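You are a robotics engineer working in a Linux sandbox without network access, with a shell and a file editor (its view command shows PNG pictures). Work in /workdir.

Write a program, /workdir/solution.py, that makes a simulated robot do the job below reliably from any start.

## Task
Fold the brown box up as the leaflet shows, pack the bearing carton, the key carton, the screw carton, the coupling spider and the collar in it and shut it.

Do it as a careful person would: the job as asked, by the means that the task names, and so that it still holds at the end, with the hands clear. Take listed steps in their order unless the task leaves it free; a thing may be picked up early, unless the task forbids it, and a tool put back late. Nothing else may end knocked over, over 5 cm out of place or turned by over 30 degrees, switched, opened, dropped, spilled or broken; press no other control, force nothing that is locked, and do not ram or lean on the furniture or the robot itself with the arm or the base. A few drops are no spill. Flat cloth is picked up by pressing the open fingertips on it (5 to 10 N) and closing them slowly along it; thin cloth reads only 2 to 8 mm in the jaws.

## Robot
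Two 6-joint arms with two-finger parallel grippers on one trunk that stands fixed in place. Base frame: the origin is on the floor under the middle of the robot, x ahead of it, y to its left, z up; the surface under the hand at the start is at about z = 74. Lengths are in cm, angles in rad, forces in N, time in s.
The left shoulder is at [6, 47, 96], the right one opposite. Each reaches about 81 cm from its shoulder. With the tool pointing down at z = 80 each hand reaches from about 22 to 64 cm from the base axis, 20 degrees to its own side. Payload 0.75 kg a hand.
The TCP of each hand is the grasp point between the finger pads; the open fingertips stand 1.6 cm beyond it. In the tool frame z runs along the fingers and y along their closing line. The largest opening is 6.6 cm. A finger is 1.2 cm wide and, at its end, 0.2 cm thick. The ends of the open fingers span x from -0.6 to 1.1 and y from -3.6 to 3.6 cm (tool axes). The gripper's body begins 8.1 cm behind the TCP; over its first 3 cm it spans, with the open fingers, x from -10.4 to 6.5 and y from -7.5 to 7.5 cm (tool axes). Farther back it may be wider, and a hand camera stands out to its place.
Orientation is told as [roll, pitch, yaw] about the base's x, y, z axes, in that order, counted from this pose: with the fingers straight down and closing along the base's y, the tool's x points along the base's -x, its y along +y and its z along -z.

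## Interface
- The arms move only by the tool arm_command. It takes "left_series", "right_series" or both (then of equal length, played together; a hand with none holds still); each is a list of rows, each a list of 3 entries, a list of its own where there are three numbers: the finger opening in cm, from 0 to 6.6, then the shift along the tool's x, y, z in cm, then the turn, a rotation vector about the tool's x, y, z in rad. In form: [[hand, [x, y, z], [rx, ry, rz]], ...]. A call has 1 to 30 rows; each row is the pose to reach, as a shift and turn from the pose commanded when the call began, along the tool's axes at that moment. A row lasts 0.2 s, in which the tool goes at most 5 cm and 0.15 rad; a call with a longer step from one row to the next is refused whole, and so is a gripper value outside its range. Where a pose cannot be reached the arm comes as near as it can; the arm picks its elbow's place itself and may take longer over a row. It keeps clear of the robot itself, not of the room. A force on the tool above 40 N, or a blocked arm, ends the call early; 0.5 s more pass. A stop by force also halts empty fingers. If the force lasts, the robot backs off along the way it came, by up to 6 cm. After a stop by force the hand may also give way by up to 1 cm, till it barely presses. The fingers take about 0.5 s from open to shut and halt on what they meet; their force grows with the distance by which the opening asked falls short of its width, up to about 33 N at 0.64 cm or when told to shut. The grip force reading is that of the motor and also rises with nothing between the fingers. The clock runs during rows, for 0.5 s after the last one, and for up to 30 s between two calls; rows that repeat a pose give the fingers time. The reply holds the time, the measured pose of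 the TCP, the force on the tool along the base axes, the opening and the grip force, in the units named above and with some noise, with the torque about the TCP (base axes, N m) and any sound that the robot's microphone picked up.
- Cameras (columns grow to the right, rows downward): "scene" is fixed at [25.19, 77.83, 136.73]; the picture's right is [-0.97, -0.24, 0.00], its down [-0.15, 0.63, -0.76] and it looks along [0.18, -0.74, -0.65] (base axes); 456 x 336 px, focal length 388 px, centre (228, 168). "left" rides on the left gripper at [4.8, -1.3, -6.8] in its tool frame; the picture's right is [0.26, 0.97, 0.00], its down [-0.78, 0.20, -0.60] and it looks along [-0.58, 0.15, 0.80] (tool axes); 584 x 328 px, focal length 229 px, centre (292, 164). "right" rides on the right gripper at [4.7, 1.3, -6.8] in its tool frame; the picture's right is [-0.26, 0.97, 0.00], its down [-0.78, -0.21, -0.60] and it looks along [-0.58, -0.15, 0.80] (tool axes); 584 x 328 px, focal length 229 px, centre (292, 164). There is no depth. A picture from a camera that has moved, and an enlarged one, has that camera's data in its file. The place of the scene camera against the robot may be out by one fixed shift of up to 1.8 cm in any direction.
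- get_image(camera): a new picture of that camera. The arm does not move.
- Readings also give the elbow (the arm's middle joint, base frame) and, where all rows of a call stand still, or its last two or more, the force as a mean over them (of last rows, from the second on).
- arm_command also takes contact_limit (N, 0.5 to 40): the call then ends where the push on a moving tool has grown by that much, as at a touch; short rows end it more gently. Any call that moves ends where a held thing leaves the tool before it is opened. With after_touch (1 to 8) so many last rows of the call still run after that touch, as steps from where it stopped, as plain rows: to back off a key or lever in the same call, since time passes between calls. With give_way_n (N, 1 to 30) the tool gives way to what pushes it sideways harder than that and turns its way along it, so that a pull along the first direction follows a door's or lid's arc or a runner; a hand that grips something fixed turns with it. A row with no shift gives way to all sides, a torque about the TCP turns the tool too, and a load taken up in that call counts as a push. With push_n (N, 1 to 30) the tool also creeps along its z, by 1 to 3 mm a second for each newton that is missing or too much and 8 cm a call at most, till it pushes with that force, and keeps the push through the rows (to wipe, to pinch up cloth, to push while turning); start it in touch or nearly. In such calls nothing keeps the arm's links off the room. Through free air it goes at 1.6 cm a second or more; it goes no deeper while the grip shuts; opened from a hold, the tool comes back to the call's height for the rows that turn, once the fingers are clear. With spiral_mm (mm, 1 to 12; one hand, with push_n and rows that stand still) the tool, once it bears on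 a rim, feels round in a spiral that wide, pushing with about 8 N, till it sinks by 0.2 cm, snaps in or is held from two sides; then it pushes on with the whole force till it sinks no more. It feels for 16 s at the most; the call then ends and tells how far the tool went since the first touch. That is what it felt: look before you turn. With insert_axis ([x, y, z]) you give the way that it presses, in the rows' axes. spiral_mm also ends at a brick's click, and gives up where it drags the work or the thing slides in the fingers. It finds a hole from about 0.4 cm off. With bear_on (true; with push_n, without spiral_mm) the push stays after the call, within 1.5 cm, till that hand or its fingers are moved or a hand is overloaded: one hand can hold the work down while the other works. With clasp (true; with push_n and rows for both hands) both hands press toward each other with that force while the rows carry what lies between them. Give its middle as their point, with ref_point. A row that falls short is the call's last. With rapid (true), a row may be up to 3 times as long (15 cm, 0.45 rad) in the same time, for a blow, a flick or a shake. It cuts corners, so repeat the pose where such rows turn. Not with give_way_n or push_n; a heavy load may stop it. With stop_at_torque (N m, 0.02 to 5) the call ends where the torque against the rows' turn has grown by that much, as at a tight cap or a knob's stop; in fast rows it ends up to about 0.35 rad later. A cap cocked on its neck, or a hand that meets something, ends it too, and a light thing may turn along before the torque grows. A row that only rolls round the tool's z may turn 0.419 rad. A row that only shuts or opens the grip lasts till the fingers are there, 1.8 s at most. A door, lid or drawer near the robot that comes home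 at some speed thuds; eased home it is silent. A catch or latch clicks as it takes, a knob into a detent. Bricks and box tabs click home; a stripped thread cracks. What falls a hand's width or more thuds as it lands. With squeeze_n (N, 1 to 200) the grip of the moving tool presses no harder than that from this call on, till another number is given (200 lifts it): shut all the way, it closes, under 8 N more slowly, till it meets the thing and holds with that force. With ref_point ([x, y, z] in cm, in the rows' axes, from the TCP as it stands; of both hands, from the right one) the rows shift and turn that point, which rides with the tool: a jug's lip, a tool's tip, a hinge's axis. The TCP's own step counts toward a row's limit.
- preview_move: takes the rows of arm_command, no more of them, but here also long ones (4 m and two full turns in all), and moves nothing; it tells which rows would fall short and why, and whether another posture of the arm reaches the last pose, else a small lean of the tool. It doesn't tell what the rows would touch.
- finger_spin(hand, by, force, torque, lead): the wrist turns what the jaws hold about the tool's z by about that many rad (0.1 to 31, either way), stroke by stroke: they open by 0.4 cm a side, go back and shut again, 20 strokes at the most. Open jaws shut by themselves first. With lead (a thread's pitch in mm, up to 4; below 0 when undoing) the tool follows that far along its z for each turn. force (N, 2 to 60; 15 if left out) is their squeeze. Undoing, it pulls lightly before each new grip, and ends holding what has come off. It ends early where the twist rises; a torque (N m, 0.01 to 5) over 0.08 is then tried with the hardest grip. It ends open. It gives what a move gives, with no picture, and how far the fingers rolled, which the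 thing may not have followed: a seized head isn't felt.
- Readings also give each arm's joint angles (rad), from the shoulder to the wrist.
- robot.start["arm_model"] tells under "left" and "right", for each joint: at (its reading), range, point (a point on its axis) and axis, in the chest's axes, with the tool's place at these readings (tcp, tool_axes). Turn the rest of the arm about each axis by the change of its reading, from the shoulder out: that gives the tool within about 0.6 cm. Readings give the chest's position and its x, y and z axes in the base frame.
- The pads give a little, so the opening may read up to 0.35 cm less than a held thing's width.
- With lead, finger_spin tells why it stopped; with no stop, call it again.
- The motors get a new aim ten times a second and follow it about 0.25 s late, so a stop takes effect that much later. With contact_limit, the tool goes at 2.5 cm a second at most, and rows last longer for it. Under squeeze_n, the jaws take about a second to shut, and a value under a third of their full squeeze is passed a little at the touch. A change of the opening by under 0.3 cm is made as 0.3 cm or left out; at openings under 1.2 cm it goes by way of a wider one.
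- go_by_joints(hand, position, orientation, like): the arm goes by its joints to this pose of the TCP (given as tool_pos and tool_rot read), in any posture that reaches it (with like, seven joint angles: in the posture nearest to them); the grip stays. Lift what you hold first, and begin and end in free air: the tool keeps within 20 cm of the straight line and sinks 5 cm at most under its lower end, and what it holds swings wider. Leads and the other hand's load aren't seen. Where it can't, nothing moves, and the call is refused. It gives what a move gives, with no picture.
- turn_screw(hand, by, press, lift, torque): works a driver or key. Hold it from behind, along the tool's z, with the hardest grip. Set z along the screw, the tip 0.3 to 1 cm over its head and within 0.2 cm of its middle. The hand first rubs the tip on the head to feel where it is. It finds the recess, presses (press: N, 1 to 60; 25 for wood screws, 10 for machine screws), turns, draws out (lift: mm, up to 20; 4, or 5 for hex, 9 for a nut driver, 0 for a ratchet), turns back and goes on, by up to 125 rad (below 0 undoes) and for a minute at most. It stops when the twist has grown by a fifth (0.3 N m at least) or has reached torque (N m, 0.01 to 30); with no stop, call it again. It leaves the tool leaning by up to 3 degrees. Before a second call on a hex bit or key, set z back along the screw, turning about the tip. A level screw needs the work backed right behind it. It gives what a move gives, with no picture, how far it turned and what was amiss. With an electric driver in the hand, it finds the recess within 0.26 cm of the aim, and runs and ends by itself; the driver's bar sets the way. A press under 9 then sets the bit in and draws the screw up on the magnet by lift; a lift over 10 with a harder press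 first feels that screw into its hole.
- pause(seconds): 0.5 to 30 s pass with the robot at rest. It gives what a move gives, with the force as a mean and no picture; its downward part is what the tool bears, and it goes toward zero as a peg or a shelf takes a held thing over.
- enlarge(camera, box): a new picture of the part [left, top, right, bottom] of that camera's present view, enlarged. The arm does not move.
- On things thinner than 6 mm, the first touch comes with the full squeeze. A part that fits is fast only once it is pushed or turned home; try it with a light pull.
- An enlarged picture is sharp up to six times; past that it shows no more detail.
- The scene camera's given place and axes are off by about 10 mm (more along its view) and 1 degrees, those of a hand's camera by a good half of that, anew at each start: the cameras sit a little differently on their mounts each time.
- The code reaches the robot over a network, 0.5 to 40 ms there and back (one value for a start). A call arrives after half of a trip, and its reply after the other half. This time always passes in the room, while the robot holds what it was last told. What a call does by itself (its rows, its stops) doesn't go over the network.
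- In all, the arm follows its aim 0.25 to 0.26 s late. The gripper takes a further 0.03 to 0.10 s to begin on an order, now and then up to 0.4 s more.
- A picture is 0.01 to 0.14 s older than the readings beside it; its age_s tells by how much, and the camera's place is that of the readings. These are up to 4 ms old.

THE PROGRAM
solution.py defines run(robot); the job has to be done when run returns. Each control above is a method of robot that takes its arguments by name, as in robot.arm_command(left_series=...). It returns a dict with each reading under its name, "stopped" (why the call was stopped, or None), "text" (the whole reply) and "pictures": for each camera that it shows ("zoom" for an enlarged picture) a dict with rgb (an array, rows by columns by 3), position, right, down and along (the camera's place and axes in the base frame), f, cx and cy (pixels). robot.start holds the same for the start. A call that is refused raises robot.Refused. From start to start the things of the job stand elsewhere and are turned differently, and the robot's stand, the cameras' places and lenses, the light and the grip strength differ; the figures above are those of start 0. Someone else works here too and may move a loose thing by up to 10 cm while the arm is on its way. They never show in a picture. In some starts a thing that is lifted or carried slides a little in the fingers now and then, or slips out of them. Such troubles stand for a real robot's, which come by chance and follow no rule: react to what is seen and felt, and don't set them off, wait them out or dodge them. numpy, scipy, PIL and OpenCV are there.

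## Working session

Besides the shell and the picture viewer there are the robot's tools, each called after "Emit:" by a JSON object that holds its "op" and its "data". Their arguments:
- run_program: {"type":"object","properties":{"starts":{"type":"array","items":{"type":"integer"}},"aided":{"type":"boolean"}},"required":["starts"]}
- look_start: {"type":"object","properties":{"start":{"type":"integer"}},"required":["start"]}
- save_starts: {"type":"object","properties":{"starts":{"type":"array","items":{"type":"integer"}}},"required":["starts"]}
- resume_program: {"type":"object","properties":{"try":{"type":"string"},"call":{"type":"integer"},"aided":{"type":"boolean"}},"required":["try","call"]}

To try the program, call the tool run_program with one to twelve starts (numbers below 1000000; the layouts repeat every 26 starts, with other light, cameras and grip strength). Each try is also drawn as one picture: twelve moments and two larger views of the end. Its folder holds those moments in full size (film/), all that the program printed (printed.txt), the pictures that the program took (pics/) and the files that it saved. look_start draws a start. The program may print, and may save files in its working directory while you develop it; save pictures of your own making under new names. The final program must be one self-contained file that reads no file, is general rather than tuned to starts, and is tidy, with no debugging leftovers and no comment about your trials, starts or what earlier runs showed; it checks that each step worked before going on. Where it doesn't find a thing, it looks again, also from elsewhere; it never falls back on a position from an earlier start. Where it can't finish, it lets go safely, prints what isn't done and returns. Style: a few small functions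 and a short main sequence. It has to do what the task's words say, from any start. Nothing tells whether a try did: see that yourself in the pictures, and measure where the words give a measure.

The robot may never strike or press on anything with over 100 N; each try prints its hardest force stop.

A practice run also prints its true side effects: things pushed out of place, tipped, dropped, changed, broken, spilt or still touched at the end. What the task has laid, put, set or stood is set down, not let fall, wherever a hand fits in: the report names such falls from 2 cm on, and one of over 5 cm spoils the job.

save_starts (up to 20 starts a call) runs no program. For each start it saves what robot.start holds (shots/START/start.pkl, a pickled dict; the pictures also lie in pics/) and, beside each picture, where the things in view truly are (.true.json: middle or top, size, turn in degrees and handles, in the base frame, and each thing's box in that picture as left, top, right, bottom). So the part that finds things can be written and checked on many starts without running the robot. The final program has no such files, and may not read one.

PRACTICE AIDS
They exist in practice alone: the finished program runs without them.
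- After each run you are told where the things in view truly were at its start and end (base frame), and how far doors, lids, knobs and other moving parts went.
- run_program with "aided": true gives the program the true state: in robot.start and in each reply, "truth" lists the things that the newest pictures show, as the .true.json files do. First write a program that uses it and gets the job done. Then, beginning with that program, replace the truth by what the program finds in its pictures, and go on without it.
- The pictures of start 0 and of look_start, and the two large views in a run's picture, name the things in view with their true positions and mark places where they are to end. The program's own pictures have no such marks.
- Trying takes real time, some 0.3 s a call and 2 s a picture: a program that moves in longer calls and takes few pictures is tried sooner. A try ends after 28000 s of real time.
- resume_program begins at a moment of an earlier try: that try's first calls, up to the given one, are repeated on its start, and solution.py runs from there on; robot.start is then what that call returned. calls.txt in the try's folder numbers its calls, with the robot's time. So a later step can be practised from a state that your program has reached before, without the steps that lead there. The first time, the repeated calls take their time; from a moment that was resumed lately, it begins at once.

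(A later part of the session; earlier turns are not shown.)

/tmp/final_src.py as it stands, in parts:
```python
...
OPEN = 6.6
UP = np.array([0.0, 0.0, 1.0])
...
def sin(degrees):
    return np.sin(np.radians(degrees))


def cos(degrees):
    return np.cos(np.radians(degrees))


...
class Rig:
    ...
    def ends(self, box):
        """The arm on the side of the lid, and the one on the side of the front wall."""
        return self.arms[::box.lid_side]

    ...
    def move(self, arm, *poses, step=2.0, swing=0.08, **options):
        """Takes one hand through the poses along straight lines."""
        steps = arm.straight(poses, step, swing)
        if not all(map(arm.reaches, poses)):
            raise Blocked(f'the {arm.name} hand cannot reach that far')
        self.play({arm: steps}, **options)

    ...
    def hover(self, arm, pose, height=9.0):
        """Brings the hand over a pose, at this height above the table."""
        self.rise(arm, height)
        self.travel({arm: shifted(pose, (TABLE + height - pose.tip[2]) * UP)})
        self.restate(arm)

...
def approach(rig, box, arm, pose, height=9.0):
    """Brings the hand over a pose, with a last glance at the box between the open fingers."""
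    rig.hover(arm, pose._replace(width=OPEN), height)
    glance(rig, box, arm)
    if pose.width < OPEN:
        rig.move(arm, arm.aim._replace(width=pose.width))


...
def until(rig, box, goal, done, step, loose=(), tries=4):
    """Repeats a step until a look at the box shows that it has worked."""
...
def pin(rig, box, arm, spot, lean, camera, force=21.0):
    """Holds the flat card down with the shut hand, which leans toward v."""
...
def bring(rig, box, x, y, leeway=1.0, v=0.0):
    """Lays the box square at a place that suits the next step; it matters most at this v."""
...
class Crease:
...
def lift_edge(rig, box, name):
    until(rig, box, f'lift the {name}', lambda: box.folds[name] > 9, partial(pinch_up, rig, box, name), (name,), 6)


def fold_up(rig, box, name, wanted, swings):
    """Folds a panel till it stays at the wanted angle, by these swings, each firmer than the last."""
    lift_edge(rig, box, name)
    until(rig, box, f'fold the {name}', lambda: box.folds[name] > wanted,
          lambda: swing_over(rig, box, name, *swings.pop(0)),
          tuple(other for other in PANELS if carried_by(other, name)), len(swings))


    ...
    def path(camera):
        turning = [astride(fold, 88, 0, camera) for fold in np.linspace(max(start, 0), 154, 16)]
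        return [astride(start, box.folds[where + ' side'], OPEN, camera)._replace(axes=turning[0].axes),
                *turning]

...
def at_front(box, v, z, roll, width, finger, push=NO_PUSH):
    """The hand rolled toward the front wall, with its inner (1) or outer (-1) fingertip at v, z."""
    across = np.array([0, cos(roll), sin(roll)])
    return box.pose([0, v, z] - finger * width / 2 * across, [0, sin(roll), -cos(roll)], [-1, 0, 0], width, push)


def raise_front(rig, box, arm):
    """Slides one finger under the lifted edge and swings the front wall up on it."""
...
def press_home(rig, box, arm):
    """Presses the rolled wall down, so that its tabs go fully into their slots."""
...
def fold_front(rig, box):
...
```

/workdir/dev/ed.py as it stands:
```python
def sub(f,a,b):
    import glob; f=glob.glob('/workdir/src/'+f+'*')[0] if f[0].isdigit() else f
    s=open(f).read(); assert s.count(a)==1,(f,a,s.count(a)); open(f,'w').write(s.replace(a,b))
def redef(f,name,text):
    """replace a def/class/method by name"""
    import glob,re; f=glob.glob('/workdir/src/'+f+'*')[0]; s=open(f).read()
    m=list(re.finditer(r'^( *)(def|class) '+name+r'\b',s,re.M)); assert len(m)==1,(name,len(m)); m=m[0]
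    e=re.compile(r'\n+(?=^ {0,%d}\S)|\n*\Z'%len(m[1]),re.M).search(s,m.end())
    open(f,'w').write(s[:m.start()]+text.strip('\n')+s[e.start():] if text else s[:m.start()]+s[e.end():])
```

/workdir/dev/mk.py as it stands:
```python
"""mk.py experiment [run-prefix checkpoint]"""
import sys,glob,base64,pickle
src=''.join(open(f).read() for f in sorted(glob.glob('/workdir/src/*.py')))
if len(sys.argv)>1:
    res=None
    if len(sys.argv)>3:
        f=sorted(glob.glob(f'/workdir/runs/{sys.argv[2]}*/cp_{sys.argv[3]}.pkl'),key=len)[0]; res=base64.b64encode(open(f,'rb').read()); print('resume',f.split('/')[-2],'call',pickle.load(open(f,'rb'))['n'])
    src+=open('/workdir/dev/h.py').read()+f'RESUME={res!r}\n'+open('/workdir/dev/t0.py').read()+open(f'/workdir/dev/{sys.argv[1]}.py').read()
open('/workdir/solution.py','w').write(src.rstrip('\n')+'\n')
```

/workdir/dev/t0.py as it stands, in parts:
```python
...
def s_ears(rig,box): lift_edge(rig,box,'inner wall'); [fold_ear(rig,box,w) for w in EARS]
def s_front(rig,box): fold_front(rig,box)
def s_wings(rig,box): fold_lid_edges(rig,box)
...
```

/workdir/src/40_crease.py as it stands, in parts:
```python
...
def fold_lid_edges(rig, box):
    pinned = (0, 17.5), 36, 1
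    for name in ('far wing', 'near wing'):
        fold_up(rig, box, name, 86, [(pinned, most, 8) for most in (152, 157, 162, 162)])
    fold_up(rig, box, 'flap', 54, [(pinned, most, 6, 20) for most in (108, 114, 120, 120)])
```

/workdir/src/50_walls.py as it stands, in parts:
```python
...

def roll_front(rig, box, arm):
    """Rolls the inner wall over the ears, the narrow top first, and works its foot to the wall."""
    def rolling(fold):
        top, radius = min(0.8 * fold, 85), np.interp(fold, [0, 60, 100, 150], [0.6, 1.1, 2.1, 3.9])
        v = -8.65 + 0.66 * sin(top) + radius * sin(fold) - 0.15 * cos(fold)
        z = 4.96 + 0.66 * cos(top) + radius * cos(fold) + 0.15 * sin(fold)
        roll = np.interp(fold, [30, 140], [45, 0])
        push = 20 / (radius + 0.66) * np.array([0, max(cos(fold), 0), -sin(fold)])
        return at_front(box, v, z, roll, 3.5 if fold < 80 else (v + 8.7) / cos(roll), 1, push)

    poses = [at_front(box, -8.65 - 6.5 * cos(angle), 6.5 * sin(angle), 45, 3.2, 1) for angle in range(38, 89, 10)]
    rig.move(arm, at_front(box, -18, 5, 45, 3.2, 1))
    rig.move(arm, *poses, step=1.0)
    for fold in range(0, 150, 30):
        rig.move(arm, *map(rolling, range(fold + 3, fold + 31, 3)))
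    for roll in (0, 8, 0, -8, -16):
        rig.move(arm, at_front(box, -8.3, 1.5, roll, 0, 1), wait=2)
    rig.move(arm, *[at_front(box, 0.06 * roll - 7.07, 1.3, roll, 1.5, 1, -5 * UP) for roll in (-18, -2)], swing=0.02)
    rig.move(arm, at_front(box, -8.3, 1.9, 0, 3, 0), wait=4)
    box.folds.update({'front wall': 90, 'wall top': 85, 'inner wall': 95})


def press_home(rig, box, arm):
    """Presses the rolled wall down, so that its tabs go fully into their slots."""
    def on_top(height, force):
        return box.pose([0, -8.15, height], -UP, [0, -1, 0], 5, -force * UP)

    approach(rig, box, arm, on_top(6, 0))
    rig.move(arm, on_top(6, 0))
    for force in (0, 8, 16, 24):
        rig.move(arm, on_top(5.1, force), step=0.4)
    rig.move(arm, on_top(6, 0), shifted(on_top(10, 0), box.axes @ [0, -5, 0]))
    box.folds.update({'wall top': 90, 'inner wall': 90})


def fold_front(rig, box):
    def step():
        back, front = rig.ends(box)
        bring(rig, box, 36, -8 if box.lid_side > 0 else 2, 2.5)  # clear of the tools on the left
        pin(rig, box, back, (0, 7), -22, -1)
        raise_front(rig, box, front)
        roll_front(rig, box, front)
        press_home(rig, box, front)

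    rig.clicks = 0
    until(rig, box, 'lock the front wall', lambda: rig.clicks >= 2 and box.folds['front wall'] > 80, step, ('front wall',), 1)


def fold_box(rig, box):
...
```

```bash
cd /workdir; cat > /tmp/e.py <<'E'
import sys; sys.path.insert(0,'dev')
from ed import *
redef('50','roll_front','''
def rolling(box, fold):
    """The inner fingertip pushes the inner wall over, near its top at first so that this folds too."""
    top, radius = min(0.8 * fold, 85), np.interp(fold, [0, 60, 100, 150], [0.6, 1.1, 2.1, 3.9])
    v = -8.65 + 0.66 * sin(top) + radius * sin(fold) - 0.15 * cos(fold)
    z = 4.96 + 0.66 * cos(top) + radius * cos(fold) + 0.15 * sin(fold)
    roll = np.interp(fold, [30, 140], [45, 0])
    push = 20 / (radius + 0.66) * np.array([0, max(cos(fold), 0), -sin(fold)])
    return at_front(box, v, z, roll, 3.5 if fold < 80 else (v + 8.7) / cos(roll), 1, push)


def roll_front(rig, box, arm):
    """Stands the front wall against the ears and rolls the inner wall over them."""
    poses = [at_front(box, -8.65 - 6.5 * cos(angle), 6.5 * sin(angle), 45, 3.2, 1) for angle in range(38, 89, 10)]
    rig.move(arm, at_front(box, -18, 5, 45, 3.2, 1))
    rig.move(arm, *poses, step=1.0)
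    for start in range(0, 150, 30):
        rig.move(arm, *[rolling(box, fold) for fold in range(start + 3, start + 31, 3)])


def reroll_front(rig, box, arm):
    """Takes a half-rolled front wall between the fingers and rolls it in again."""
    approach(rig, box, arm, at_front(box, -14, 2.8, 35, OPEN, -1), 12)
    rig.move(arm, at_front(box, -14, 2.8, 35, OPEN, -1), at_front(box, -8.8, 3.3, 35, OPEN, -1), step=0.7)
    rig.move(arm, *[rolling(box, fold) for fold in range(75, 151, 3)], step=0.3)


def seat_front(rig, box, arm):
    """Works the foot of the inner wall toward the front wall."""
    for roll in (0, 8, 0, -8, -16):
        rig.move(arm, at_front(box, -8.3, 1.5, roll, 0, 1), wait=2)
    rig.move(arm, *[at_front(box, 0.06 * roll - 7.07, 1.3, roll, 1.5, 1, -5 * UP) for roll in (-18, -2)], swing=0.02)
    rig.move(arm, at_front(box, -8.3, 1.9, 0, 3, 0), wait=4)
    box.folds.update({'front wall': 90, 'wall top': 85, 'inner wall': 95})
''')
sub('50',"    box.folds.update({'wall top': 90, 'inner wall': 90})","    box.folds.update({'wall top': 90 if rig.clicks else 40, 'inner wall': 90})")
redef('50','fold_front','''
def lock_front(rig, box):
    back, front = rig.ends(box)
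    if box.folds['front wall'] < 10:
        lift_edge(rig, box, 'inner wall')
    bring(rig, box, 36, -8 if box.lid_side > 0 else 2, 2.5)  # clear of the tools on the left
    pin(rig, box, back, (0, 7), -22, -1)
    if box.folds['front wall'] < 35:
        raise_front(rig, box, front)
    else:
        rig.hover(front, at_front(box, -18, 5, 45, 3.2, 1), 12)
    half_rolled = box.folds['wall top'] + box.folds['inner wall'] > 70
    (reroll_front if half_rolled else roll_front)(rig, box, front)
    seat_front(rig, box, front)
    press_home(rig, box, front)
''')
sub('50',"    fold_front(rig, box)\n","""    until(rig, box, 'lock the front wall', lambda: rig.clicks >= 2 and box.folds['front wall'] > 80,
          partial(lock_front, rig, box), ('front wall', 'inner wall'))
""")
sub('dev/t0.py',"def s_front(rig,box): fold_front(rig,box)","def s_front(rig,box): until(rig, box, 'lock the front wall', lambda: rig.clicks >= 2 and box.folds['front wall'] > 80, partial(lock_front, rig, box), ('front wall', 'inner wall')); print('clicks',rig.clicks)")
sub('40',"""    for name in ('far wing', 'near wing'):
        fold_up(rig, box, name, 86, [(pinned, most, 8) for most in (152, 157, 162, 162)])""","""    for name, most in (('far wing', 147), ('near wing', 152)):
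        fold_up(rig, box, name, 86, [(pinned, most + more, 8) for more in (0, 5, 10, 10)])""")
E
python /tmp/e.py; grep -c click runs/077*/full.txt; grep click runs/077*/full.txt | cut -c1-200; python dev/mk.py t7 077_start46 ears && timeout 900 python dev/mock.py 20 41.5 | tail -20
```

```text
runs/077_start24/full.txt:1
runs/077_start4/full.txt:1
runs/077_start46/full.txt:1
runs/077_start24/full.txt:499 roll_front r e[0.2 0.1 0.3] F[-4 -6 5] w0.94 g21 iw=101 wt=80 heard: click, click
runs/077_start4/full.txt:428 roll_front r e[0.2 0.1 0.4] F[-5 -5 6] w0.85 g30 iw=100 wt=80 heard: click, click
runs/077_start46/full.txt:451 roll_front l e[0.1 -0.1 0.4] F[-7 12 8] w1.37 g23 wt=79 heard: click, click
resume 077_start46 call 403
call 451 ['seat_front', 'lock_front'] platform 11.9 hands 1.9 q5 1.30 body z 8.8 q2 0.97 key 26.4
clicks 10
CHECKPOINT front 469
CHECKPOINT wings 627
654 FETCH bea l 53.0 25.5 74.0 18.0 pitch 0 -> 0 cost 0
676 FETCH cou r 57.1 -14.2 74.0 44.0 pitch 8 -> 8 cost 0
700 SLIDE key 57.0 7.5 74.0 102.0
718 FETCH key l 51.9 15.0 74.0 103.0 pitch 0 -> 0 cost 0
740 SLIDE scr 58.7 -2.7 74.0 161.0
756 FETCH scr r 52.0 -14.9 74.0 160.0 pitch -0 -> 0 cost 0
780 SLIDE col 66.9 -23.8 74.0 -7.0
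800 FETCH col r 51.6 -14.7 74.0 21.0 pitch 0 -> 0 cost 0
CHECKPOINT pack 818
call 825 ['hover', 'approach'] platform 2.3 hands 99.0 q5 0.85 body z 17.8 q2 0.19 key 46.3
CHECKPOINT lid 877
```

```bash
cd /workdir; python dev/mk.py t7
```

```text
(no output)
```

Emit:
{"op": "run_program", "data": {"starts": [13,20,1], "aided": true}}

```text
start 13: the program ran to its end; ended at 2742 s after 1337 calls; force stops 0; side effects: jig knob tipped; jig knob was pushed out of place; jig block was pushed out of place; picture: runs/078_start13/film.png
truly, at the start (base frame, cm): brown box middle [36.4, -6.8, 74.1], turned 21.0 degrees; bearing carton middle [56.0, -1.0, 74.9], turned -37.0 degrees; brown box inside top [36.4, -6.6, 74.3], turned 21.0 degrees; key carton middle [50.1, 16.9, 74.9], turned 100.0 degrees; screw carton middle [61.9, -9.7, 75.0], turned 141.0 degrees; coupling spider middle [55.3, -23.1, 74.8], turned -72.0 degrees; collar middle [58.0, -36.6, 74.8], turned -106.0 degrees; brown box back wall middle [32.4, 3.6, 74.1], turned to -0.0 degrees (shut 90.0, open 0.0); brown box right back ear middle [42.3, 7.3, 74.1], turned to 0.0 degrees (shut 90.0, open 0.0); brown box lid middle [28.6, 13.4, 74.1], turned to 0.0 degrees (shut 90.0, open 0.0); brown box inner wall middle [42.4, -22.1, 74.1], turned to 0.0 degrees (shut 90.0, open 0.0); brown box right lid wing middle [37.4, 17.2, 74.1], turned to 0.0 degrees (shut 90.0, open 0.0); brown box wall top middle [41.4, -19.6, 74.1], turned to -0.0 degrees (shut 90.0, open 0.0); brown box left back ear middle [22.6, -0.3, 74.1], turned to 0.0 degrees (shut 90.0, open 0.0); yellow hex key middle [30.5, 31.5, 80.0], turned -90.0 degrees; brown box front wall middle [40.4, -17.1, 74.1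], turned to -0.0 degrees (shut 90.0, open 0.0)
truly, at the end (base frame, cm): yellow hex key middle [30.5, 31.6, 80.0], turned -90.0 degrees; brown box wall top middle [34.0, -13.5, 79.0], turned to 90.5 degrees (shut 90.0, open 0.0); brown box front wall middle [34.0, -13.8, 76.6], turned to 89.4 degrees (shut 90.0, open 0.0); key block middle [30.5, 31.6, 76.1], turned -90.0 degrees; brown box inner wall middle [34.0, -13.1, 76.6], turned to 88.7 degrees (shut 90.0, open 0.0); brown box lid flap middle [34.0, -12.7, 76.7], turned to 86.2 degrees (shut 90.0, open 0.0); brown box lid middle [33.7, -4.4, 78.8], turned to 93.5 degrees (shut 90.0, open 0.0); brown box left lid wing middle [26.0, -5.0, 76.9], turned to 89.4 degrees (shut 90.0, open 0.0); brown box left side middle [25.6, -5.4, 76.6], turned to 89.7 degrees (shut 90.0, open 0.0); brown box back wall middle [33.4, 3.6, 76.6], turned to 87.5 degrees (shut 90.0, open 0.0); brown box right side middle [41.9, -4.9, 76.6], turned to 90.3 degrees (shut 90.0, open 0.0); rest button middle [50.4, 26.3, 75.5], turned -55.0 degrees; star knob middle [29.8, 42.0, 75.1], turned -94.0 degrees; small drill bush middle [50.9, 20.7, 75.7], turned -56.0 degrees; star knob middle [33.6, 42.7, 75.6], turned -100.0 degrees; spacer sleeve middle [37.5, 45.5, 76.1], turned -90.0 degrees
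truly, parts that move: brown box back wall turns from 90 (shut) to 0 (open) degrees: -0 at the start, -2.5 to 90.5 on the way, 87.5 at the end; brown box right back ear turns from 90 (shut) to 0 (open) degrees: 0 at the start, -75.1 to 152.2 on the way, 89.4 at the end; brown box lid turns from 90 (shut) to 0 (open) degrees: 0 at the start, -1.5 to 93.5 on the way, 93.5 at the end; brown box inner wall turns from 90 (shut) to 0 (open) degrees: 0 at the start, -0.3 to 110.5 on the way, 88.7 at the end; brown box right lid wing turns from 90 (shut) to 0 (open) degrees: 0 at the start, 0 to 161.6 on the way, 95.4 at the end; brown box wall top turns from 90 (shut) to 0 (open) degrees: -0 at the start, -0.5 to 97.3 on the way, 90.5 at the end; brown box left back ear turns from 90 (shut) to 0 (open) degrees: 0 at the start, -56.7 to 153.6 on the way, 89.4 at the end; brown box front wall turns from 90 (shut) to 0 (open) degrees: -0 at the start, -0.2 to 90.6 on the way, 89.4 at the end

start 20: the program ran to its end; ended at 2004 s after 1012 calls; force stops 2, the hardest at 47 N; side effects: none; picture: runs/078_start20/film.png
truly, at the start (base frame, cm): brown box middle [39.0, -7.5, 74.1], turned 168.0 degrees; bearing carton middle [53.0, 25.5, 74.9], turned 17.0 degrees; brown box inside top [38.9, -7.6, 74.3], turned 168.0 degrees; key carton middle [57.0, 7.5, 74.9], turned -79.0 degrees; screw carton middle [58.7, -2.7, 75.0], turned 160.0 degrees; coupling spider middle [57.1, -14.2, 74.8], turned 165.0 degrees; collar middle [66.9, -23.8, 74.8], turned 83.0 degrees; brown box right front ear middle [31.0, 5.7, 74.1], turned to -0.0 degrees (shut 90.0, open 0.0); brown box right back ear middle [26.4, -16.0, 74.1], turned to 0.0 degrees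 (shut 90.0, open 0.0); brown box back wall middle [36.7, -18.3, 74.1], turned to 0.0 degrees (shut 90.0, open 0.0); brown box inner wall middle [42.4, 8.7, 74.1], turned to 0.0 degrees (shut 90.0, open 0.0); brown box wall top middle [41.9, 6.0, 74.1], turned to 0.0 degrees (shut 90.0, open 0.0); brown box front wall middle [41.3, 3.4, 74.1], turned to -0.0 degrees (shut 90.0, open 0.0); brown box right lid wing middle [25.0, -26.9, 74.1], turned to 0.0 degrees (shut 90.0, open 0.0); brown box lid middle [34.4, -28.6, 74.1], turned to 0.0 degrees (shut 90.0, open 0.0); yellow hex key middle [30.5, 41.5, 80.0], turned -90.0 degrees
truly, at the end (base frame, cm): brown box wall top middle [34.8, 6.7, 78.9], turned to 94.4 degrees (shut 90.0, open 0.0); brown box front wall middle [34.8, 7.1, 76.6], turned to 89.4 degrees (shut 90.0, open 0.0); brown box inner wall middle [34.8, 6.4, 76.5], turned to 84.8 degrees (shut 90.0, open 0.0); brown box lid flap middle [34.8, 5.9, 76.3], turned to 84.9 degrees (shut 90.0, open 0.0); brown box lid middle [34.6, -2.3, 78.6], turned to 94.8 degrees (shut 90.0, open 0.0); brown box right side middle [26.5, -1.4, 76.6], turned to 89.7 degrees (shut 90.0, open 0.0); brown box right lid wing middle [26.9, -1.9, 76.7], turned to 88.7 degrees (shut 90.0, open 0.0); brown box back wall middle [34.5, -10.4, 76.6], turned to 87.5 degrees (shut 90.0, open 0.0); yellow hex key middle [30.5, 41.5, 80.0], turned -90.0 degrees; brown box left side middle [42.8, -1.8, 76.6], turned to 90.2 degrees (shut 90.0, open 0.0); key block middle [30.5, 41.5, 76.1], turned -90.0 degrees; small drill bush middle [39.8, 41.0, 75.7], turned -90.0 degrees; small drill bush middle [44.9, 41.0, 75.7], turned -90.0 degrees; large drill bush middle [50.0, 41.0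, 75.7], turned -90.0 degrees; rest button middle [42.4, 46.0, 75.5], turned -90.0 degrees; bush block middle [47.5, 43.5, 74.6], turned -90.0 degrees
truly, parts that move: brown box right front ear turns from 90 (shut) to 0 (open) degrees: -0 at the start, -51.8 to 153.9 on the way, 89.6 at the end; brown box right back ear turns from 90 (shut) to 0 (open) degrees: 0 at the start, -51.8 to 153.5 on the way, 89.4 at the end; brown box back wall turns from 90 (shut) to 0 (open) degrees: 0 at the start, -2.4 to 90.5 on the way, 87.5 at the end; brown box inner wall turns from 90 (shut) to 0 (open) degrees: 0 at the start, -0.2 to 110.4 on the way, 84.8 at the end; brown box wall top turns from 90 (shut) to 0 (open) degrees: 0 at the start, 0 to 96.6 on the way, 94.4 at the end; brown box front wall turns from 90 (shut) to 0 (open) degrees: -0 at the start, -0.2 to 90.6 on the way, 89.4 at the end; brown box right lid wing turns from 90 (shut) to 0 (open) degrees: 0 at the start, 0 to 155.9 on the way, 88.7 at the end; brown box lid turns from 90 (shut) to 0 (open) degrees: 0 at the start, -1.7 to 94.9 on the way, 94.8 at the end

start 1: the program ran to its end; ended at 2365 s after 1167 calls; force stops 2, the hardest at 45 N; side effects: none; picture: runs/078_start1/film.png
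truly, at the start (base frame, cm): brown box middle [37.5, 1.2, 74.1], turned -2.0 degrees; bearing carton middle [59.7, 28.5, 74.9], turned -67.0 degrees; brown box inside top [37.5, 1.4, 74.3], turned -2.0 degrees; key carton middle [55.7, 20.0, 74.9], turned -1.0 degrees; screw carton middle [57.6, 10.3, 75.0], turned -99.0 degrees; collar middle [54.1, -16.2, 74.8], turned 179.0 degrees; brown box lid middle [38.4, 22.8, 74.1], turned to 0.0 degrees (shut 90.0, open 0.0); brown box left lid wing middle [28.8, 23.5, 74.1], turned to 0.0 degrees (shut 90.0, open 0.0); brown box lid flap middle [38.8, 32.9, 74.1], turned to 0.0 degrees (shut 90.0, open 0.0); brown box back wall middle [37.9, 12.3, 74.1], turned to -0.0 degrees (shut 90.0, open 0.0); brown box left back ear middle [27.4, 12.6, 74.1], turned to 0.0 degrees (shut 90.0, open 0.0); brown box right lid wing middle [47.9, 22.7, 74.1], turned to 0.0 degrees (shut 90.0, open 0.0); yellow hex key middle [30.5, 51.5, 80.0], turned -90.0 degrees; brown box right back ear middle [48.5, 11.8, 74.1], turned to 0.0 degrees (shut 90.0, open 0.0); scrap tray middle [60.0, -64.0, 75.5], turned -90.0 degrees; brown box left side middle [26.9, 1.6, 74.1], turned to 0.0 degrees (shut 90.0, open 0.0)
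truly, at the end (base frame, cm): brown box wall top middle [33.5, -13.8, 79.0], turned to 90.0 degrees (shut 90.0, open 0.0); brown box front wall middle [33.5, -14.2, 76.6], turned to 89.4 degrees (shut 90.0, open 0.0); brown box inner wall middle [33.5, -13.4, 76.6], turned to 89.1 degrees (shut 90.0, open 0.0); brown box lid flap middle [33.5, -13.0, 76.4], turned to 85.2 degrees (shut 90.0, open 0.0); brown box lid middle [33.3, -4.8, 78.7], turned to 94.5 degrees (shut 90.0, open 0.0); brown box left side middle [25.1, -5.7, 76.6], turned to 89.6 degrees (shut 90.0, open 0.0); brown box left lid wing middle [25.6, -5.2, 76.8], turned to 88.7 degrees (shut 90.0, open 0.0); brown box back wall middle [33.1, 3.3, 76.6], turned to 87.5 degrees (shut 90.0, open 0.0); brown box right side middle [41.4, -5.3, 76.6], turned to 90.5 degrees (shut 90.0, open 0.0); yellow hex key middle [30.5, 51.5, 80.0], turned -90.0 degrees; key block middle [30.5, 51.5, 76.1], turned -90.0 degrees; small drill bush middle [39.8, 51.0, 75.7], turned -90.0 degrees; small drill bush middle [44.9, 51.0, 75.7], turned -90.0 degrees; large drill bush middle [50.0, 51.0, 75.7], turned -90.0 degrees; rest button middle [42.4, 56.0, 75.5], turned -90.0 degrees; bush block middle [47.5, 53.5, 74.6], turned -90.0 degrees
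truly, parts that move: brown box lid turns from 90 (shut) to 0 (open) degrees: 0 at the start, -1.5 to 94.8 on the way, 94.5 at the end; brown box left lid wing turns from 90 (shut) to 0 (open) degrees: 0 at the start, 0 to 156.1 on the way, 88.7 at the end; brown box lid flap turns from 90 (shut) to 0 (open) degrees: 0 at the start, 0 to 119.7 on the way, 85.2 at the end; brown box back wall turns from 90 (shut) to 0 (open) degrees: -0 at the start, -3.6 to 90.5 on the way, 87.5 at the end; brown box left back ear turns from 90 (shut) to 0 (open) degrees: 0 at the start, -48 to 154.1 on the way, 89.4 at the end; brown box right lid wing turns from 90 (shut) to 0 (open) degrees: 0 at the start, 0 to 162.9 on the way, 95.9 at the end; brown box right back ear turns from 90 (shut) to 0 (open) degrees: 0 at the start, -76.1 to 153 on the way, 89.5 at the end; brown box left side turns from 90 (shut) to 0 (open) degrees: 0 at the start, 0 to 151.6 on the way, 89.6 at the end
```

```bash
cd /workdir; ./oo 078_start13 . 150 | grep -v glance
```

```text
== runs/078_start13
85 LOOK 0.97 @ 36.3 -7.3 20.9 err -0.09 -0.49 -0.90 trim 0.00 0.00
103 LOOK 0.99 @ 40.3 -8.2 4.1 err -0.11 -0.58 -0.58 trim -0.11 0.02
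121 LOOK 0.99 @ 40.6 -8.2 1.8 err -0.09 -0.63 -0.84 trim -0.12 0.02
137 LOOK 0.98 @ 41.5 -8.1 3.5 err -0.12 -0.65 -0.47 ns 18/17? trim -0.12 -0.00
162 LOOK 0.99 @ 40.8 -7.3 3.5 err -0.16 -0.66 -0.45 ns 91/91? nfe -30/-30 nbe -28/-30? trim -0.11 0.04
180 LOOK 0.99 @ 34.7 -8.1 2.5 err -0.19 -0.53 -0.12 trim -0.13 0.04
198 LOOK 0.99 @ 34.0 -8.4 1.4 err -0.15 -0.60 -0.58 trim -0.12 0.01
216 LOOK 0.98 @ 33.1 -8.1 -0.3 err -0.23 -0.51 -0.34 fs 7/8? trim -0.12 0.09
232 LOOK 0.98 @ 32.1 -8.1 -1.1 err -0.19 -0.47 -0.40 fs 19/20? trim -0.12 0.08
257 LOOK 0.95 @ 31.5 -7.4 -1.5 err -0.19 -0.57 -0.19 fs 95/95? ffe -43/-42 fbe -40/-42? trim -0.09 0.13
275 LOOK 0.99 @ 33.6 -7.8 -0.8 err -0.16 -0.60 -0.16 trim -0.14 0.00
291 LOOK 0.95 @ 33.4 -5.9 -0.9 err -0.09 -0.55 -0.93 iw 0/0 trim -0.14 0.10
307 LOOK 0.97 @ 33.5 -5.7 -0.7 err -0.14 -0.56 -0.69 iw 17/16 trim -0.14 0.10
325 LOOK 0.98 @ 32.8 -7.5 -0.6 err -0.16 -0.52 -0.57 trim -0.12 -0.01
347 LOOK 0.98 @ 32.6 -7.7 -0.3 err -0.13 -0.53 -0.32 fbe 85/88? trim -0.12 0.05
369 LOOK 0.95 @ 32.4 -7.3 0.3 err -0.08 -0.52 -0.99 ffe 98/88 trim -0.18 0.05
387 LOOK 0.98 @ 36.8 -7.0 -0.3 err -0.08 -0.54 -1.00 trim -0.14 -0.01
409 LOOK 0.99 @ 36.6 -7.2 -0.6 err -0.21 -0.47 -0.63 nbe 84/89? trim -0.14 0.08
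432 LOOK 0.99 @ 36.3 -6.8 -0.5 err -0.17 -0.50 -0.54 nfe 91/89 trim -0.15 0.08
480 LOOK 0.98 @ 35.9 -6.0 -0.5 err -0.04 -0.39 -0.52 fw 93/89 iw 90/88 trim -0.16 0.09
clicks 2
498 LOOK 1.00 @ 34.3 -7.4 -0.3 err -0.11 -0.42 -0.27 trim -0.13 -0.03
516 LOOK 0.99 @ 33.6 -7.7 2.9 err -0.10 -0.34 -0.47 fwg -1/1? trim -0.06 -0.03
534 LOOK 0.99 @ 34.2 -7.8 1.9 err -0.14 -0.42 -0.68 trim -0.14 -0.03
552 LOOK 0.96 @ 33.3 -8.0 5.1 err -0.10 -0.35 -0.86 fwg 5/6? trim -0.06 -0.03
570 LOOK 0.99 @ 34.2 -8.0 3.0 err -0.17 -0.39 -0.32 trim -0.15 -0.03
586 LOOK 0.98 @ 33.6 -8.2 5.8 err -0.11 -0.39 -0.15 fwg 22/22? trim -0.09 -0.03
604 LOOK 0.99 @ 34.3 -8.0 3.0 err -0.16 -0.39 -0.32 trim -0.12 -0.03
629 LOOK 0.98 @ 33.9 -8.8 3.6 err -0.16 -0.37 -0.37 fwg 97/96 trim -0.04 -0.02
647 LOOK 0.99 @ 39.5 -12.8 1.9 err -0.13 -0.42 -0.76 trim -0.13 -0.04
665 LOOK 0.98 @ 40.0 -13.7 0.8 err -0.23 -0.46 -0.54 trim -0.15 0.03
681 LOOK 0.99 @ 40.5 -13.8 -2.2 err -0.26 -0.50 -0.19 nwg 15/17 trim -0.11 0.03
706 LOOK 0.96 @ 40.0 -14.7 -1.6 err -0.18 -0.49 -0.27 nwg 92/92 trim -0.07 0.05
724 LOOK 0.96 @ 39.4 -14.2 -0.6 err -0.21 -0.45 -0.57 trim -0.16 0.04
740 LOOK 0.97 @ 39.4 -16.0 -0.3 err -0.24 -0.47 -0.29 flap 20/17 trim -0.06 0.04
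764 LOOK 0.97 @ 38.9 -16.7 0.2 err -0.23 -0.53 -0.43 flap 65/64 trim -0.11 0.04
782 LOOK 0.97 @ 34.3 -6.6 2.1 err -0.11 -0.45 -0.54 trim -0.17 0.03
800 LOOK 0.96 @ 33.6 -5.6 2.0 err -0.06 -0.44 -0.66 trim -0.15 -0.02
810 PARTS
810 FETCH cou r 55.1 -23.5 74.0 48.0 pitch 0 -> 0 cost 0
818 PICK cou w 3.77
824 PUT cou r off 0.1 -0.0 yaw 65.0
828 LOOK 0.95 @ 33.6 -5.6 1.9 err -0.09 -0.44 -0.71 trim -0.15 -0.02
838 PARTS
838 FETCH col r 57.8 -37.2 74.0 8.0 pitch 0 -> 0 cost 0
While trying to pack the parts: the collar is not where it was
   at 843 ["pick_up:c,p=setting_down(box,arm,name,grip); print(rig.robot.n,'FETC", "pick_up:raise Failed(f'the {name} is not where it was')"]
851 LOOK 0.95 @ 33.6 -5.6 1.9 err -0.09 -0.44 -0.71 trim -0.15 -0.02
861 PARTS
861 FETCH col r 57.7 -37.1 74.0 17.0 pitch 0 -> 0 cost 0
869 PICK col w 3.95
875 PUT col r off 0.1 -0.1 yaw 30.0
879 LOOK 0.95 @ 33.6 -5.7 1.9 err -0.08 -0.46 -0.73 trim -0.15 -0.02
895 PARTS col err -7.9 49.9 0.0 tilt0
895 FETCH key l 53.7 16.0 74.0 91.0 pitch 12 -> 12 cost 0
902 PICK key w 3.53
907 PUT key l off 0.0 -0.1 yaw 92.0
912 LOOK 0.94 @ 33.6 -5.7 1.9 err -0.10 -0.46 -0.74 trim -0.15 -0.02
934 PARTS col err -8.4 49.6 0.0 tilt0
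934 FETCH cou r 28.2 -7.9 74.3 6.0 pitch -8 -> -8 cost 0
941 PICK cou w 3.69
947 PUT cou r off 0.1 -0.0 yaw -132.0
951 LOOK 0.95 @ 33.6 -5.7 1.9 err -0.10 -0.47 -0.74 trim -0.15 -0.02
973 PARTS col err -8.4 49.6 -0.0 tilt0
973 FETCH col l 30.3 41.7 74.0 -2.0 pitch 16 -> 16 cost 0
While trying to pack the parts: the collar is not where it was
   at 977 ["pick_up:c,p=setting_down(box,arm,name,grip); print(rig.robot.n,'FETC", "pick_up:raise Failed(f'the {name} is not where it was')"]
984 LOOK 0.94 @ 33.6 -5.7 1.9 err -0.09 -0.47 -0.72 trim -0.15 -0.02
1000 PARTS col err -7.8 57.2 -0.0 tilt0
1000 SLIDE col 30.9 49.2 74.0 -3.0
1011 LOOK 0.96 @ 33.6 -5.7 1.9 err -0.08 -0.46 -0.72 trim -0.15 -0.02
1037 PARTS
1037 FETCH col r 38.7 -8.0 74.3 18.0 pitch 4 -> 4 cost 0
1044 PICK col w 3.85
1050 PUT col r off -0.3 0.0 yaw -135.0
1054 LOOK 0.96 @ 33.6 -5.7 1.9 err -0.09 -0.47 -0.76 trim -0.15 -0.02
1088 PARTS
1088 SLIDE bea 57.8 -1.5 74.0 59.0
1098 LOOK 0.95 @ 33.6 -5.7 1.9 err -0.07 -0.46 -0.74 trim -0.15 -0.02
1132 PARTS
1132 FETCH bea r 49.2 -16.3 74.0 57.0 pitch 0 -> 0 cost 0
1139 PICK bea w 5.16
1144 PUT bea r off -0.1 -0.2 yaw 3.0
1149 LOOK 0.96 @ 33.6 -5.7 1.9 err -0.08 -0.47 -0.76 trim -0.15 -0.02
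1183 PARTS
1183 SLIDE scr 61.7 -10.2 74.0 323.0
1193 LOOK 0.96 @ 33.6 -5.7 1.9 err -0.09 -0.47 -0.76 trim -0.15 -0.02
1227 PARTS
1227 FETCH scr r 49.4 -16.4 74.0 141.0 pitch -0 -> 0 cost 0
1234 PICK scr w 3.94
1240 PUT scr r off 0.2 0.1 yaw -88.0
1245 LOOK 0.96 @ 33.6 -5.7 1.9 err -0.06 -0.47 -0.73 trim -0.15 -0.02
1279 PARTS
1299 LOOK 0.97 @ 33.7 -5.6 1.6 err -0.21 -0.42 -0.42 bw 20/23? lid 2/-2 trim -0.15 -0.02
1337 LOOK 1.00 @ 33.7 -5.6 1.4 err -0.05 -0.49 -0.54 bw 89/88? lid 88/94 trim -0.15 -0.02
```

View /workdir/runs/078_start13/film.png

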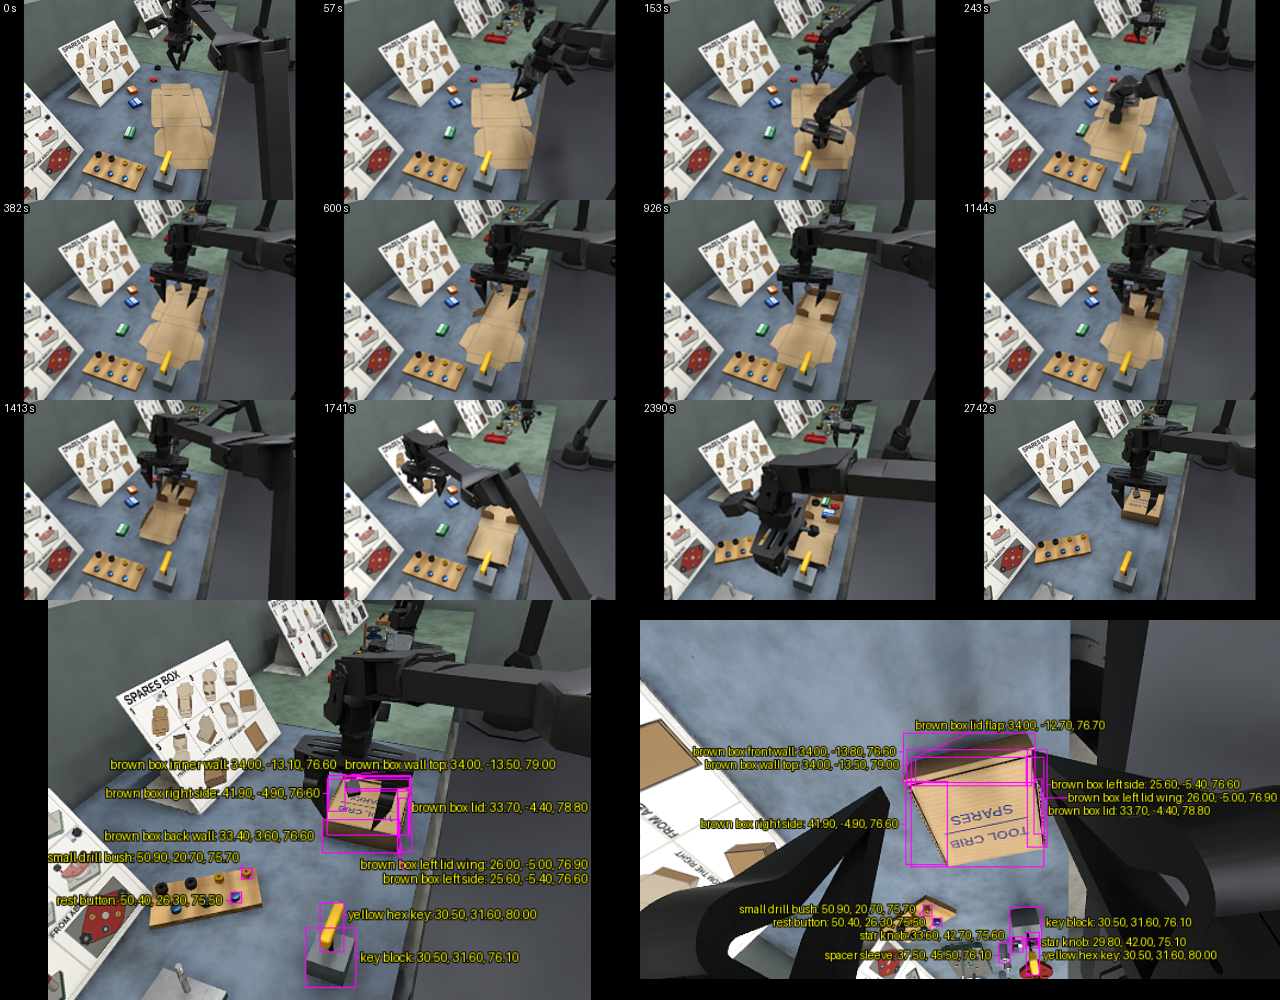

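```bash
cd /workdir; cat > oo <<'E'
#!/bin/sh
p=${1:-$(ls runs | tail -1 | cut -c1-3)}
for d in $(ls -d runs/$p 2>/dev/null || ls -d runs/$p*); do echo == $d; grep -v CHECK $d/out.txt | grep -E "${2:-.}" | sed -e 's/ trim .*//' -e 's/While trying to //' -e 's/"pick_up:c,p=[^"]*", //' | cut -c1-${3:-170}; done
E
for s in 20 1; do ./oo 078_start$s '[a-z] -?[0-9]+/|While| at |PARTS .|FETCH|PUT|SLIDE|FAIL|LOOK 0.[0-8]' 230 | sed -e 's/ @ .* err [^ ]* [^ ]* [^ ]*//'; done
```

```text
== runs/078_start20
120 LOOK 0.99 ns 5/5?
154 LOOK 0.99 ns 23/20?
179 LOOK 0.97 ns 91/90? nfe -27/-26 nbe -26/-26?
231 LOOK 0.98 fs 14/17?
256 LOOK 0.97 fs 95/94? ffe -43/-41 fbe -40/-41?
272 LOOK 0.97 iw 16/16
312 LOOK 0.99 fbe 85/88?
334 LOOK 0.98 ffe 98/88
374 LOOK 0.99 nbe 86/89?
397 LOOK 0.98 nfe 91/89
463 LOOK 0.98 fw 94/89 iw 90/88
497 LOOK 0.99 fwg 8/12
531 LOOK 1.00 fwg 27/25
574 LOOK 0.99 fwg 96/96
608 LOOK 0.98 nwg 17/17
633 LOOK 0.95 nwg 93/93
649 LOOK 0.96 flap 16/17
673 LOOK 0.97 flap 65/64
718 FETCH bea l 52.9 25.3 74.0 16.0 pitch 0 -> 0 cost 0
730 PUT bea l off -0.1 -0.4 yaw 89.0
740 FETCH cou r 56.7 -14.2 74.0 48.0 pitch 4 -> 4 cost 0
754 PUT cou r off -0.2 0.2 yaw -62.0
764 SLIDE key 57.2 7.0 74.0 94.0
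782 FETCH key l 49.3 16.4 74.0 96.0 pitch 0 -> 0 cost 0
794 PUT key l off 0.1 -0.5 yaw -91.0
804 SLIDE scr 58.2 -2.8 74.0 160.0
820 SLIDE scr 54.2 2.3 74.0 153.0
836 FETCH scr l 49.7 16.6 74.0 153.0 pitch 4 -> 4 cost 0
850 PUT scr l off -0.0 -0.4 yaw 89.0
861 SLIDE col 66.3 -24.0 74.0 -3.0
883 FETCH col r 49.3 -15.8 74.0 18.0 pitch 0 -> 0 cost 0
896 PUT col r off -0.3 0.1 yaw 63.0
922 LOOK 0.98 bw 19/22? lid 2/-2
shut the lid: stopped in row 4 (left hand): the force on the tool passed its limit at 47 N (the readings are from after the stop); the commanded pose is now the measured one
   at 954 ['close_lid:press_lid(rig, box, front)', 'press_lid:rig.move(arm, box.pose([0, -6.6, height], -UP, [-1, 0, 0], 3']
961 LOOK 1.00 bw 87/86? lid 80/80
shut the lid: stopped in row 3 (left hand): the force on the tool passed its limit at 40 N (the readings are from after the stop); the commanded pose is now the measured one
   at 978 ['close_lid:tuck_flap(rig, box, front)', 'tuck_flap:rig.move(arm, tucking(box, angle, fold, np.array([0, push, 0']
985 LOOK 1.00 bw 87/86? lid 80/80
1012 LOOK 1.00 bw 90/88? lid 88/95
== runs/078_start1
138 LOOK 0.98 ns 20/16?
163 LOOK 0.98 ns 91/90? nfe -24/-24 nbe -23/-24?
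lift the far side: stopped in row 4 (right hand): the force on the tool passed its limit at 45 N (the readings are from after the stop); the commanded pose is now the measured one
   at 209 ['pinch_up:rig.move(arm, pinching(0), squeeze_n=24, wait=3)']
216 LOOK 0.98 fs -1/0?
lift the far side: stopped in row 4 (right hand): the force on the tool passed its limit at 44 N (the readings are from after the stop); the commanded pose is now the measured one
   at 226 ['pinch_up:rig.move(arm, pinching(0), squeeze_n=24, wait=3)']
233 LOOK 0.98 fs -1/-0?
249 LOOK 0.99 fs -1/0?
283 LOOK 0.99 fs 13/15?
308 LOOK 0.98 fs 95/95? ffe -44/-42 fbe -41/-42?
342 LOOK 0.99 iw 2/5
358 LOOK 0.97 iw 18/20
398 LOOK 0.99 fbe 82/88?
420 LOOK 0.99 ffe 98/89
460 LOOK 0.99 nbe 88/89?
483 LOOK 0.99 nfe 93/89
531 LOOK 0.98 fw 92/89 iw 90/89
565 LOOK 0.98 fwg 12/17
590 LOOK 0.99 fwg 98/97
624 LOOK 0.98 nwg 17/17
649 LOOK 0.96 nwg 93/93
665 LOOK 0.97 flap 20/17
689 LOOK 0.97 flap 65/64
733 FETCH bea l 60.1 28.1 74.0 22.0 pitch 0 -> 0 cost 0
746 PUT bea l off -0.0 0.4 yaw 2.0
782 FETCH col r 55.7 -16.7 74.0 18.0 pitch 0 -> 0 cost 0
795 PUT col r off 0.3 -0.3 yaw -14.0
833 FETCH key l 56.2 19.7 74.0 -1.0 pitch 12 -> 12 cost 0
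846 PUT key l off -0.1 0.2 yaw -88.0
883 FETCH bea l 30.6 -1.1 74.3 4.0 pitch 0 -> 0 cost 0
895 PUT bea l off -0.0 -0.2 yaw 2.0
929 PARTS bea err 0.1 -0.8 0.2 tilt0
929 SLIDE scr 57.9 9.9 74.0 81.0
973 PARTS bea err 0.1 -0.7 0.2 tilt0
973 FETCH scr l 49.2 16.2 74.0 81.0 pitch 0 -> 0 cost 0
985 PUT scr l off -0.1 0.1 yaw -88.0
1019 PARTS bea err 0.1 -0.7 0.0 tilt0
1019 SLIDE cou 56.4 -0.7 74.0 29.0
1063 PARTS bea err 0.1 -0.7 0.2 tilt0
1063 FETCH cou r 49.7 -16.5 74.0 30.0 pitch 0 -> 0 cost 0
1075 PUT cou r off -0.0 -0.1 yaw 123.0
1109 PARTS bea err 0.1 -0.6 -0.1 tilt0
1129 LOOK 0.97 bw 21/22? lid 1/-2
1167 LOOK 1.00 bw 88/88 lid 89/94
```

```bash
cd /workdir; cat dev/v.py dev/tparts.py dev/pk.py
```

```text
"""offline access to the final code"""
import sys,glob,pickle,time,json; sys.path.insert(0,'/workdir/dev')
from PIL import Image
from an import sheet
_f='/tmp/final_src.py'; open(_f,'w').write(''.join(open(f).read() for f in sorted(glob.glob('/workdir/src/*.py')))); exec(compile(open(_f).read(),_f,'exec'))
np.set_printoptions(precision=2, suppress=True, linewidth=200)
def draw(box,v,label=''):
    im=(255*(v.rgb/255)**.75).astype(np.uint8); im[v.hidden]=im[v.hidden]//2+np.uint8([50,0,50])
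    n,p,_=v.outline(box,[box.to_base(box.folded(f)) for f in EDGES])
    for P,c in((v.edges,(255,255,0)),(p,(255,0,0))):
        x=np.round(P).astype(int); x=x[(x>=0).all(1)&(x<v.shape[::-1]).all(1)]; im[x[:,1],x[:,0]]=c
    im=np.ascontiguousarray(im); cv2.putText(im,label,(4,320),0,.5,(0,255,0),1); return im
def load_run(d,by=None):
    P=pickle.load(open(d+'/pics.pkl','rb')); fs=[f for f in sorted(glob.glob(d+'/pics/*.png')) if '/000_' not in f and f.endswith(('left.png','right.png'))]
    assert len(fs)==len(P),(len(fs),len(P))
    for p,f in zip(P,fs): p['file']=f
    return [p for p in P if by is None or by in p['by']]
def view_of(p,arm=None):
    if arm is None: arm=Arm.__new__(Arm); arm.__dict__.update(p['arm'])
    arm.width=p['arm']['width']
    return View(arm,dict(p['pic'],rgb=np.array(Image.open(p['file']).convert('RGB'))))
import sys; sys.path.insert(0,'/workdir/dev')
from v import *
R=[]; t0=time.time()
for d in sorted(glob.glob(f'/workdir/runs/{sys.argv[1]}*')):
    th={}; P=load_run(d); k=0
    for p in P:
        th.update({t['name']:t for t in p['truth'] or []})
        if not set(sys.argv[2].split(','))&set(p['by']): continue
        k+=1
        if k%int(sys.argv[3]): continue
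        p['arm'].update({k:next(q for q in P[::-1] if q['hand']==p['hand'])['arm'][k] for k in('offsets','mount')}); v=view_of(p); b=Box(p['box'][0],p['box'][1])
        for name in PARTS:
            q,pl=spot_part(v,b,name); t=th[name]; tp=np.array([*t['centre'][:2],t['foot_top_z'][0],t['yaw']]); px=v.pixels(part_corners(name,tp)); vis=(~sample(v.fingers,px.reshape(-1,2),True)).mean()
            e=np.full(4,np.nan) if pl is None else pl-tp; s=PARTS[name].symmetry; e[3]=(e[3]+s/2)%s-s/2
            c=(px if pl is None else v.pixels(part_corners(name,pl))).reshape(-1,2).mean(0); im=cv2.resize(cv2.getRectSubPix(np.uint8(v.rgb),(64,64),tuple(map(float,np.clip(c,0,600)))),None,fx=1.5,fy=1.5)
            if pl is not None: cv2.polylines(im,[cv2.convexHull(np.int32((x-c+32)*1.5)) for x in v.pixels(part_corners(name,pl))[:3]],True,(255,255,0))
            cv2.putText(im,'%s %.2f'%(name[:3],q),(1,10),0,.4,(0,255,255))
            R.append((name,vis,q,e,np.linalg.norm(v.eye-tp[:3]),im))
print(len(R)//5,'views',time.time()-t0); bad=[]
for name in PARTS:
    X=[r for r in R if r[0]==name]; good=[r for r in X if r[1]==1 and r[4]<50]; ok=[r for r in X if r[2]>.6 and r[4]<50 and np.hypot(*r[3][:2])<1.5]; wrong=[r for r in X if r[2]>.45 and np.hypot(*r[3][:2])>1.5]
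    print(name,'visible q',np.percentile([r[2] for r in good] or [0],[0,10,50,100]),len(good),'err',np.std([r[3] for r in ok],0),np.abs([r[3] for r in ok] or [0]).max(0),len(ok),'wrong',np.array([r[2] for r in wrong]))
    bad+=[r[5] for r in wrong[:6]+[r for r in good if r[2]<.7][:6]]
if bad: sheet(bad,12)
import sys; sys.path.insert(0,'/workdir/dev')
from v import *
for d in sorted(glob.glob(f'/workdir/runs/{sys.argv[1]}*')):
    L=[l for l in pickle.load(open(d+'/log.pkl','rb')) if l[1]=='pinch_up']; G=[]; T={int(l.split()[0]):l for l in open(d+'/full.txt')}
    for l in L:
        if G and l[0]-G[-1][-1][0]<4: G[-1].append(l)
        else: G.append([l])
    print(d[-11:])
    for g in G:
        h=int(T[g[0][0]].split()[2]=='r'); b=Box(g[0][4],g[0][5]); t=b.from_base(g[0][2][h][0])
        name=min(LAYOUTS,key=lambda k:np.linalg.norm(np.array(LAYOUTS[k].hinge)+2*np.array(LAYOUTS[k].outward)-t[:2])); lay=LAYOUTS[name]; c=Crease(b,lay,lay.lifting)
        o=[c.outer_tip(Pose(*l[2][h])) for l in g]
        print(f'{g[0][0]} {name:10s}',' | '.join(f"{p[0]-o[0][0]:.2f} {p[1]-o[1][1]:.2f} w{l[2][h][2]-lay.length:.2f} {l[3].get(name,0):.1f} F{T[l[0]].split('F[')[1].split(']')[0].split()[2]}" for p,l in list(zip(o,g))[1:-1]))
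```

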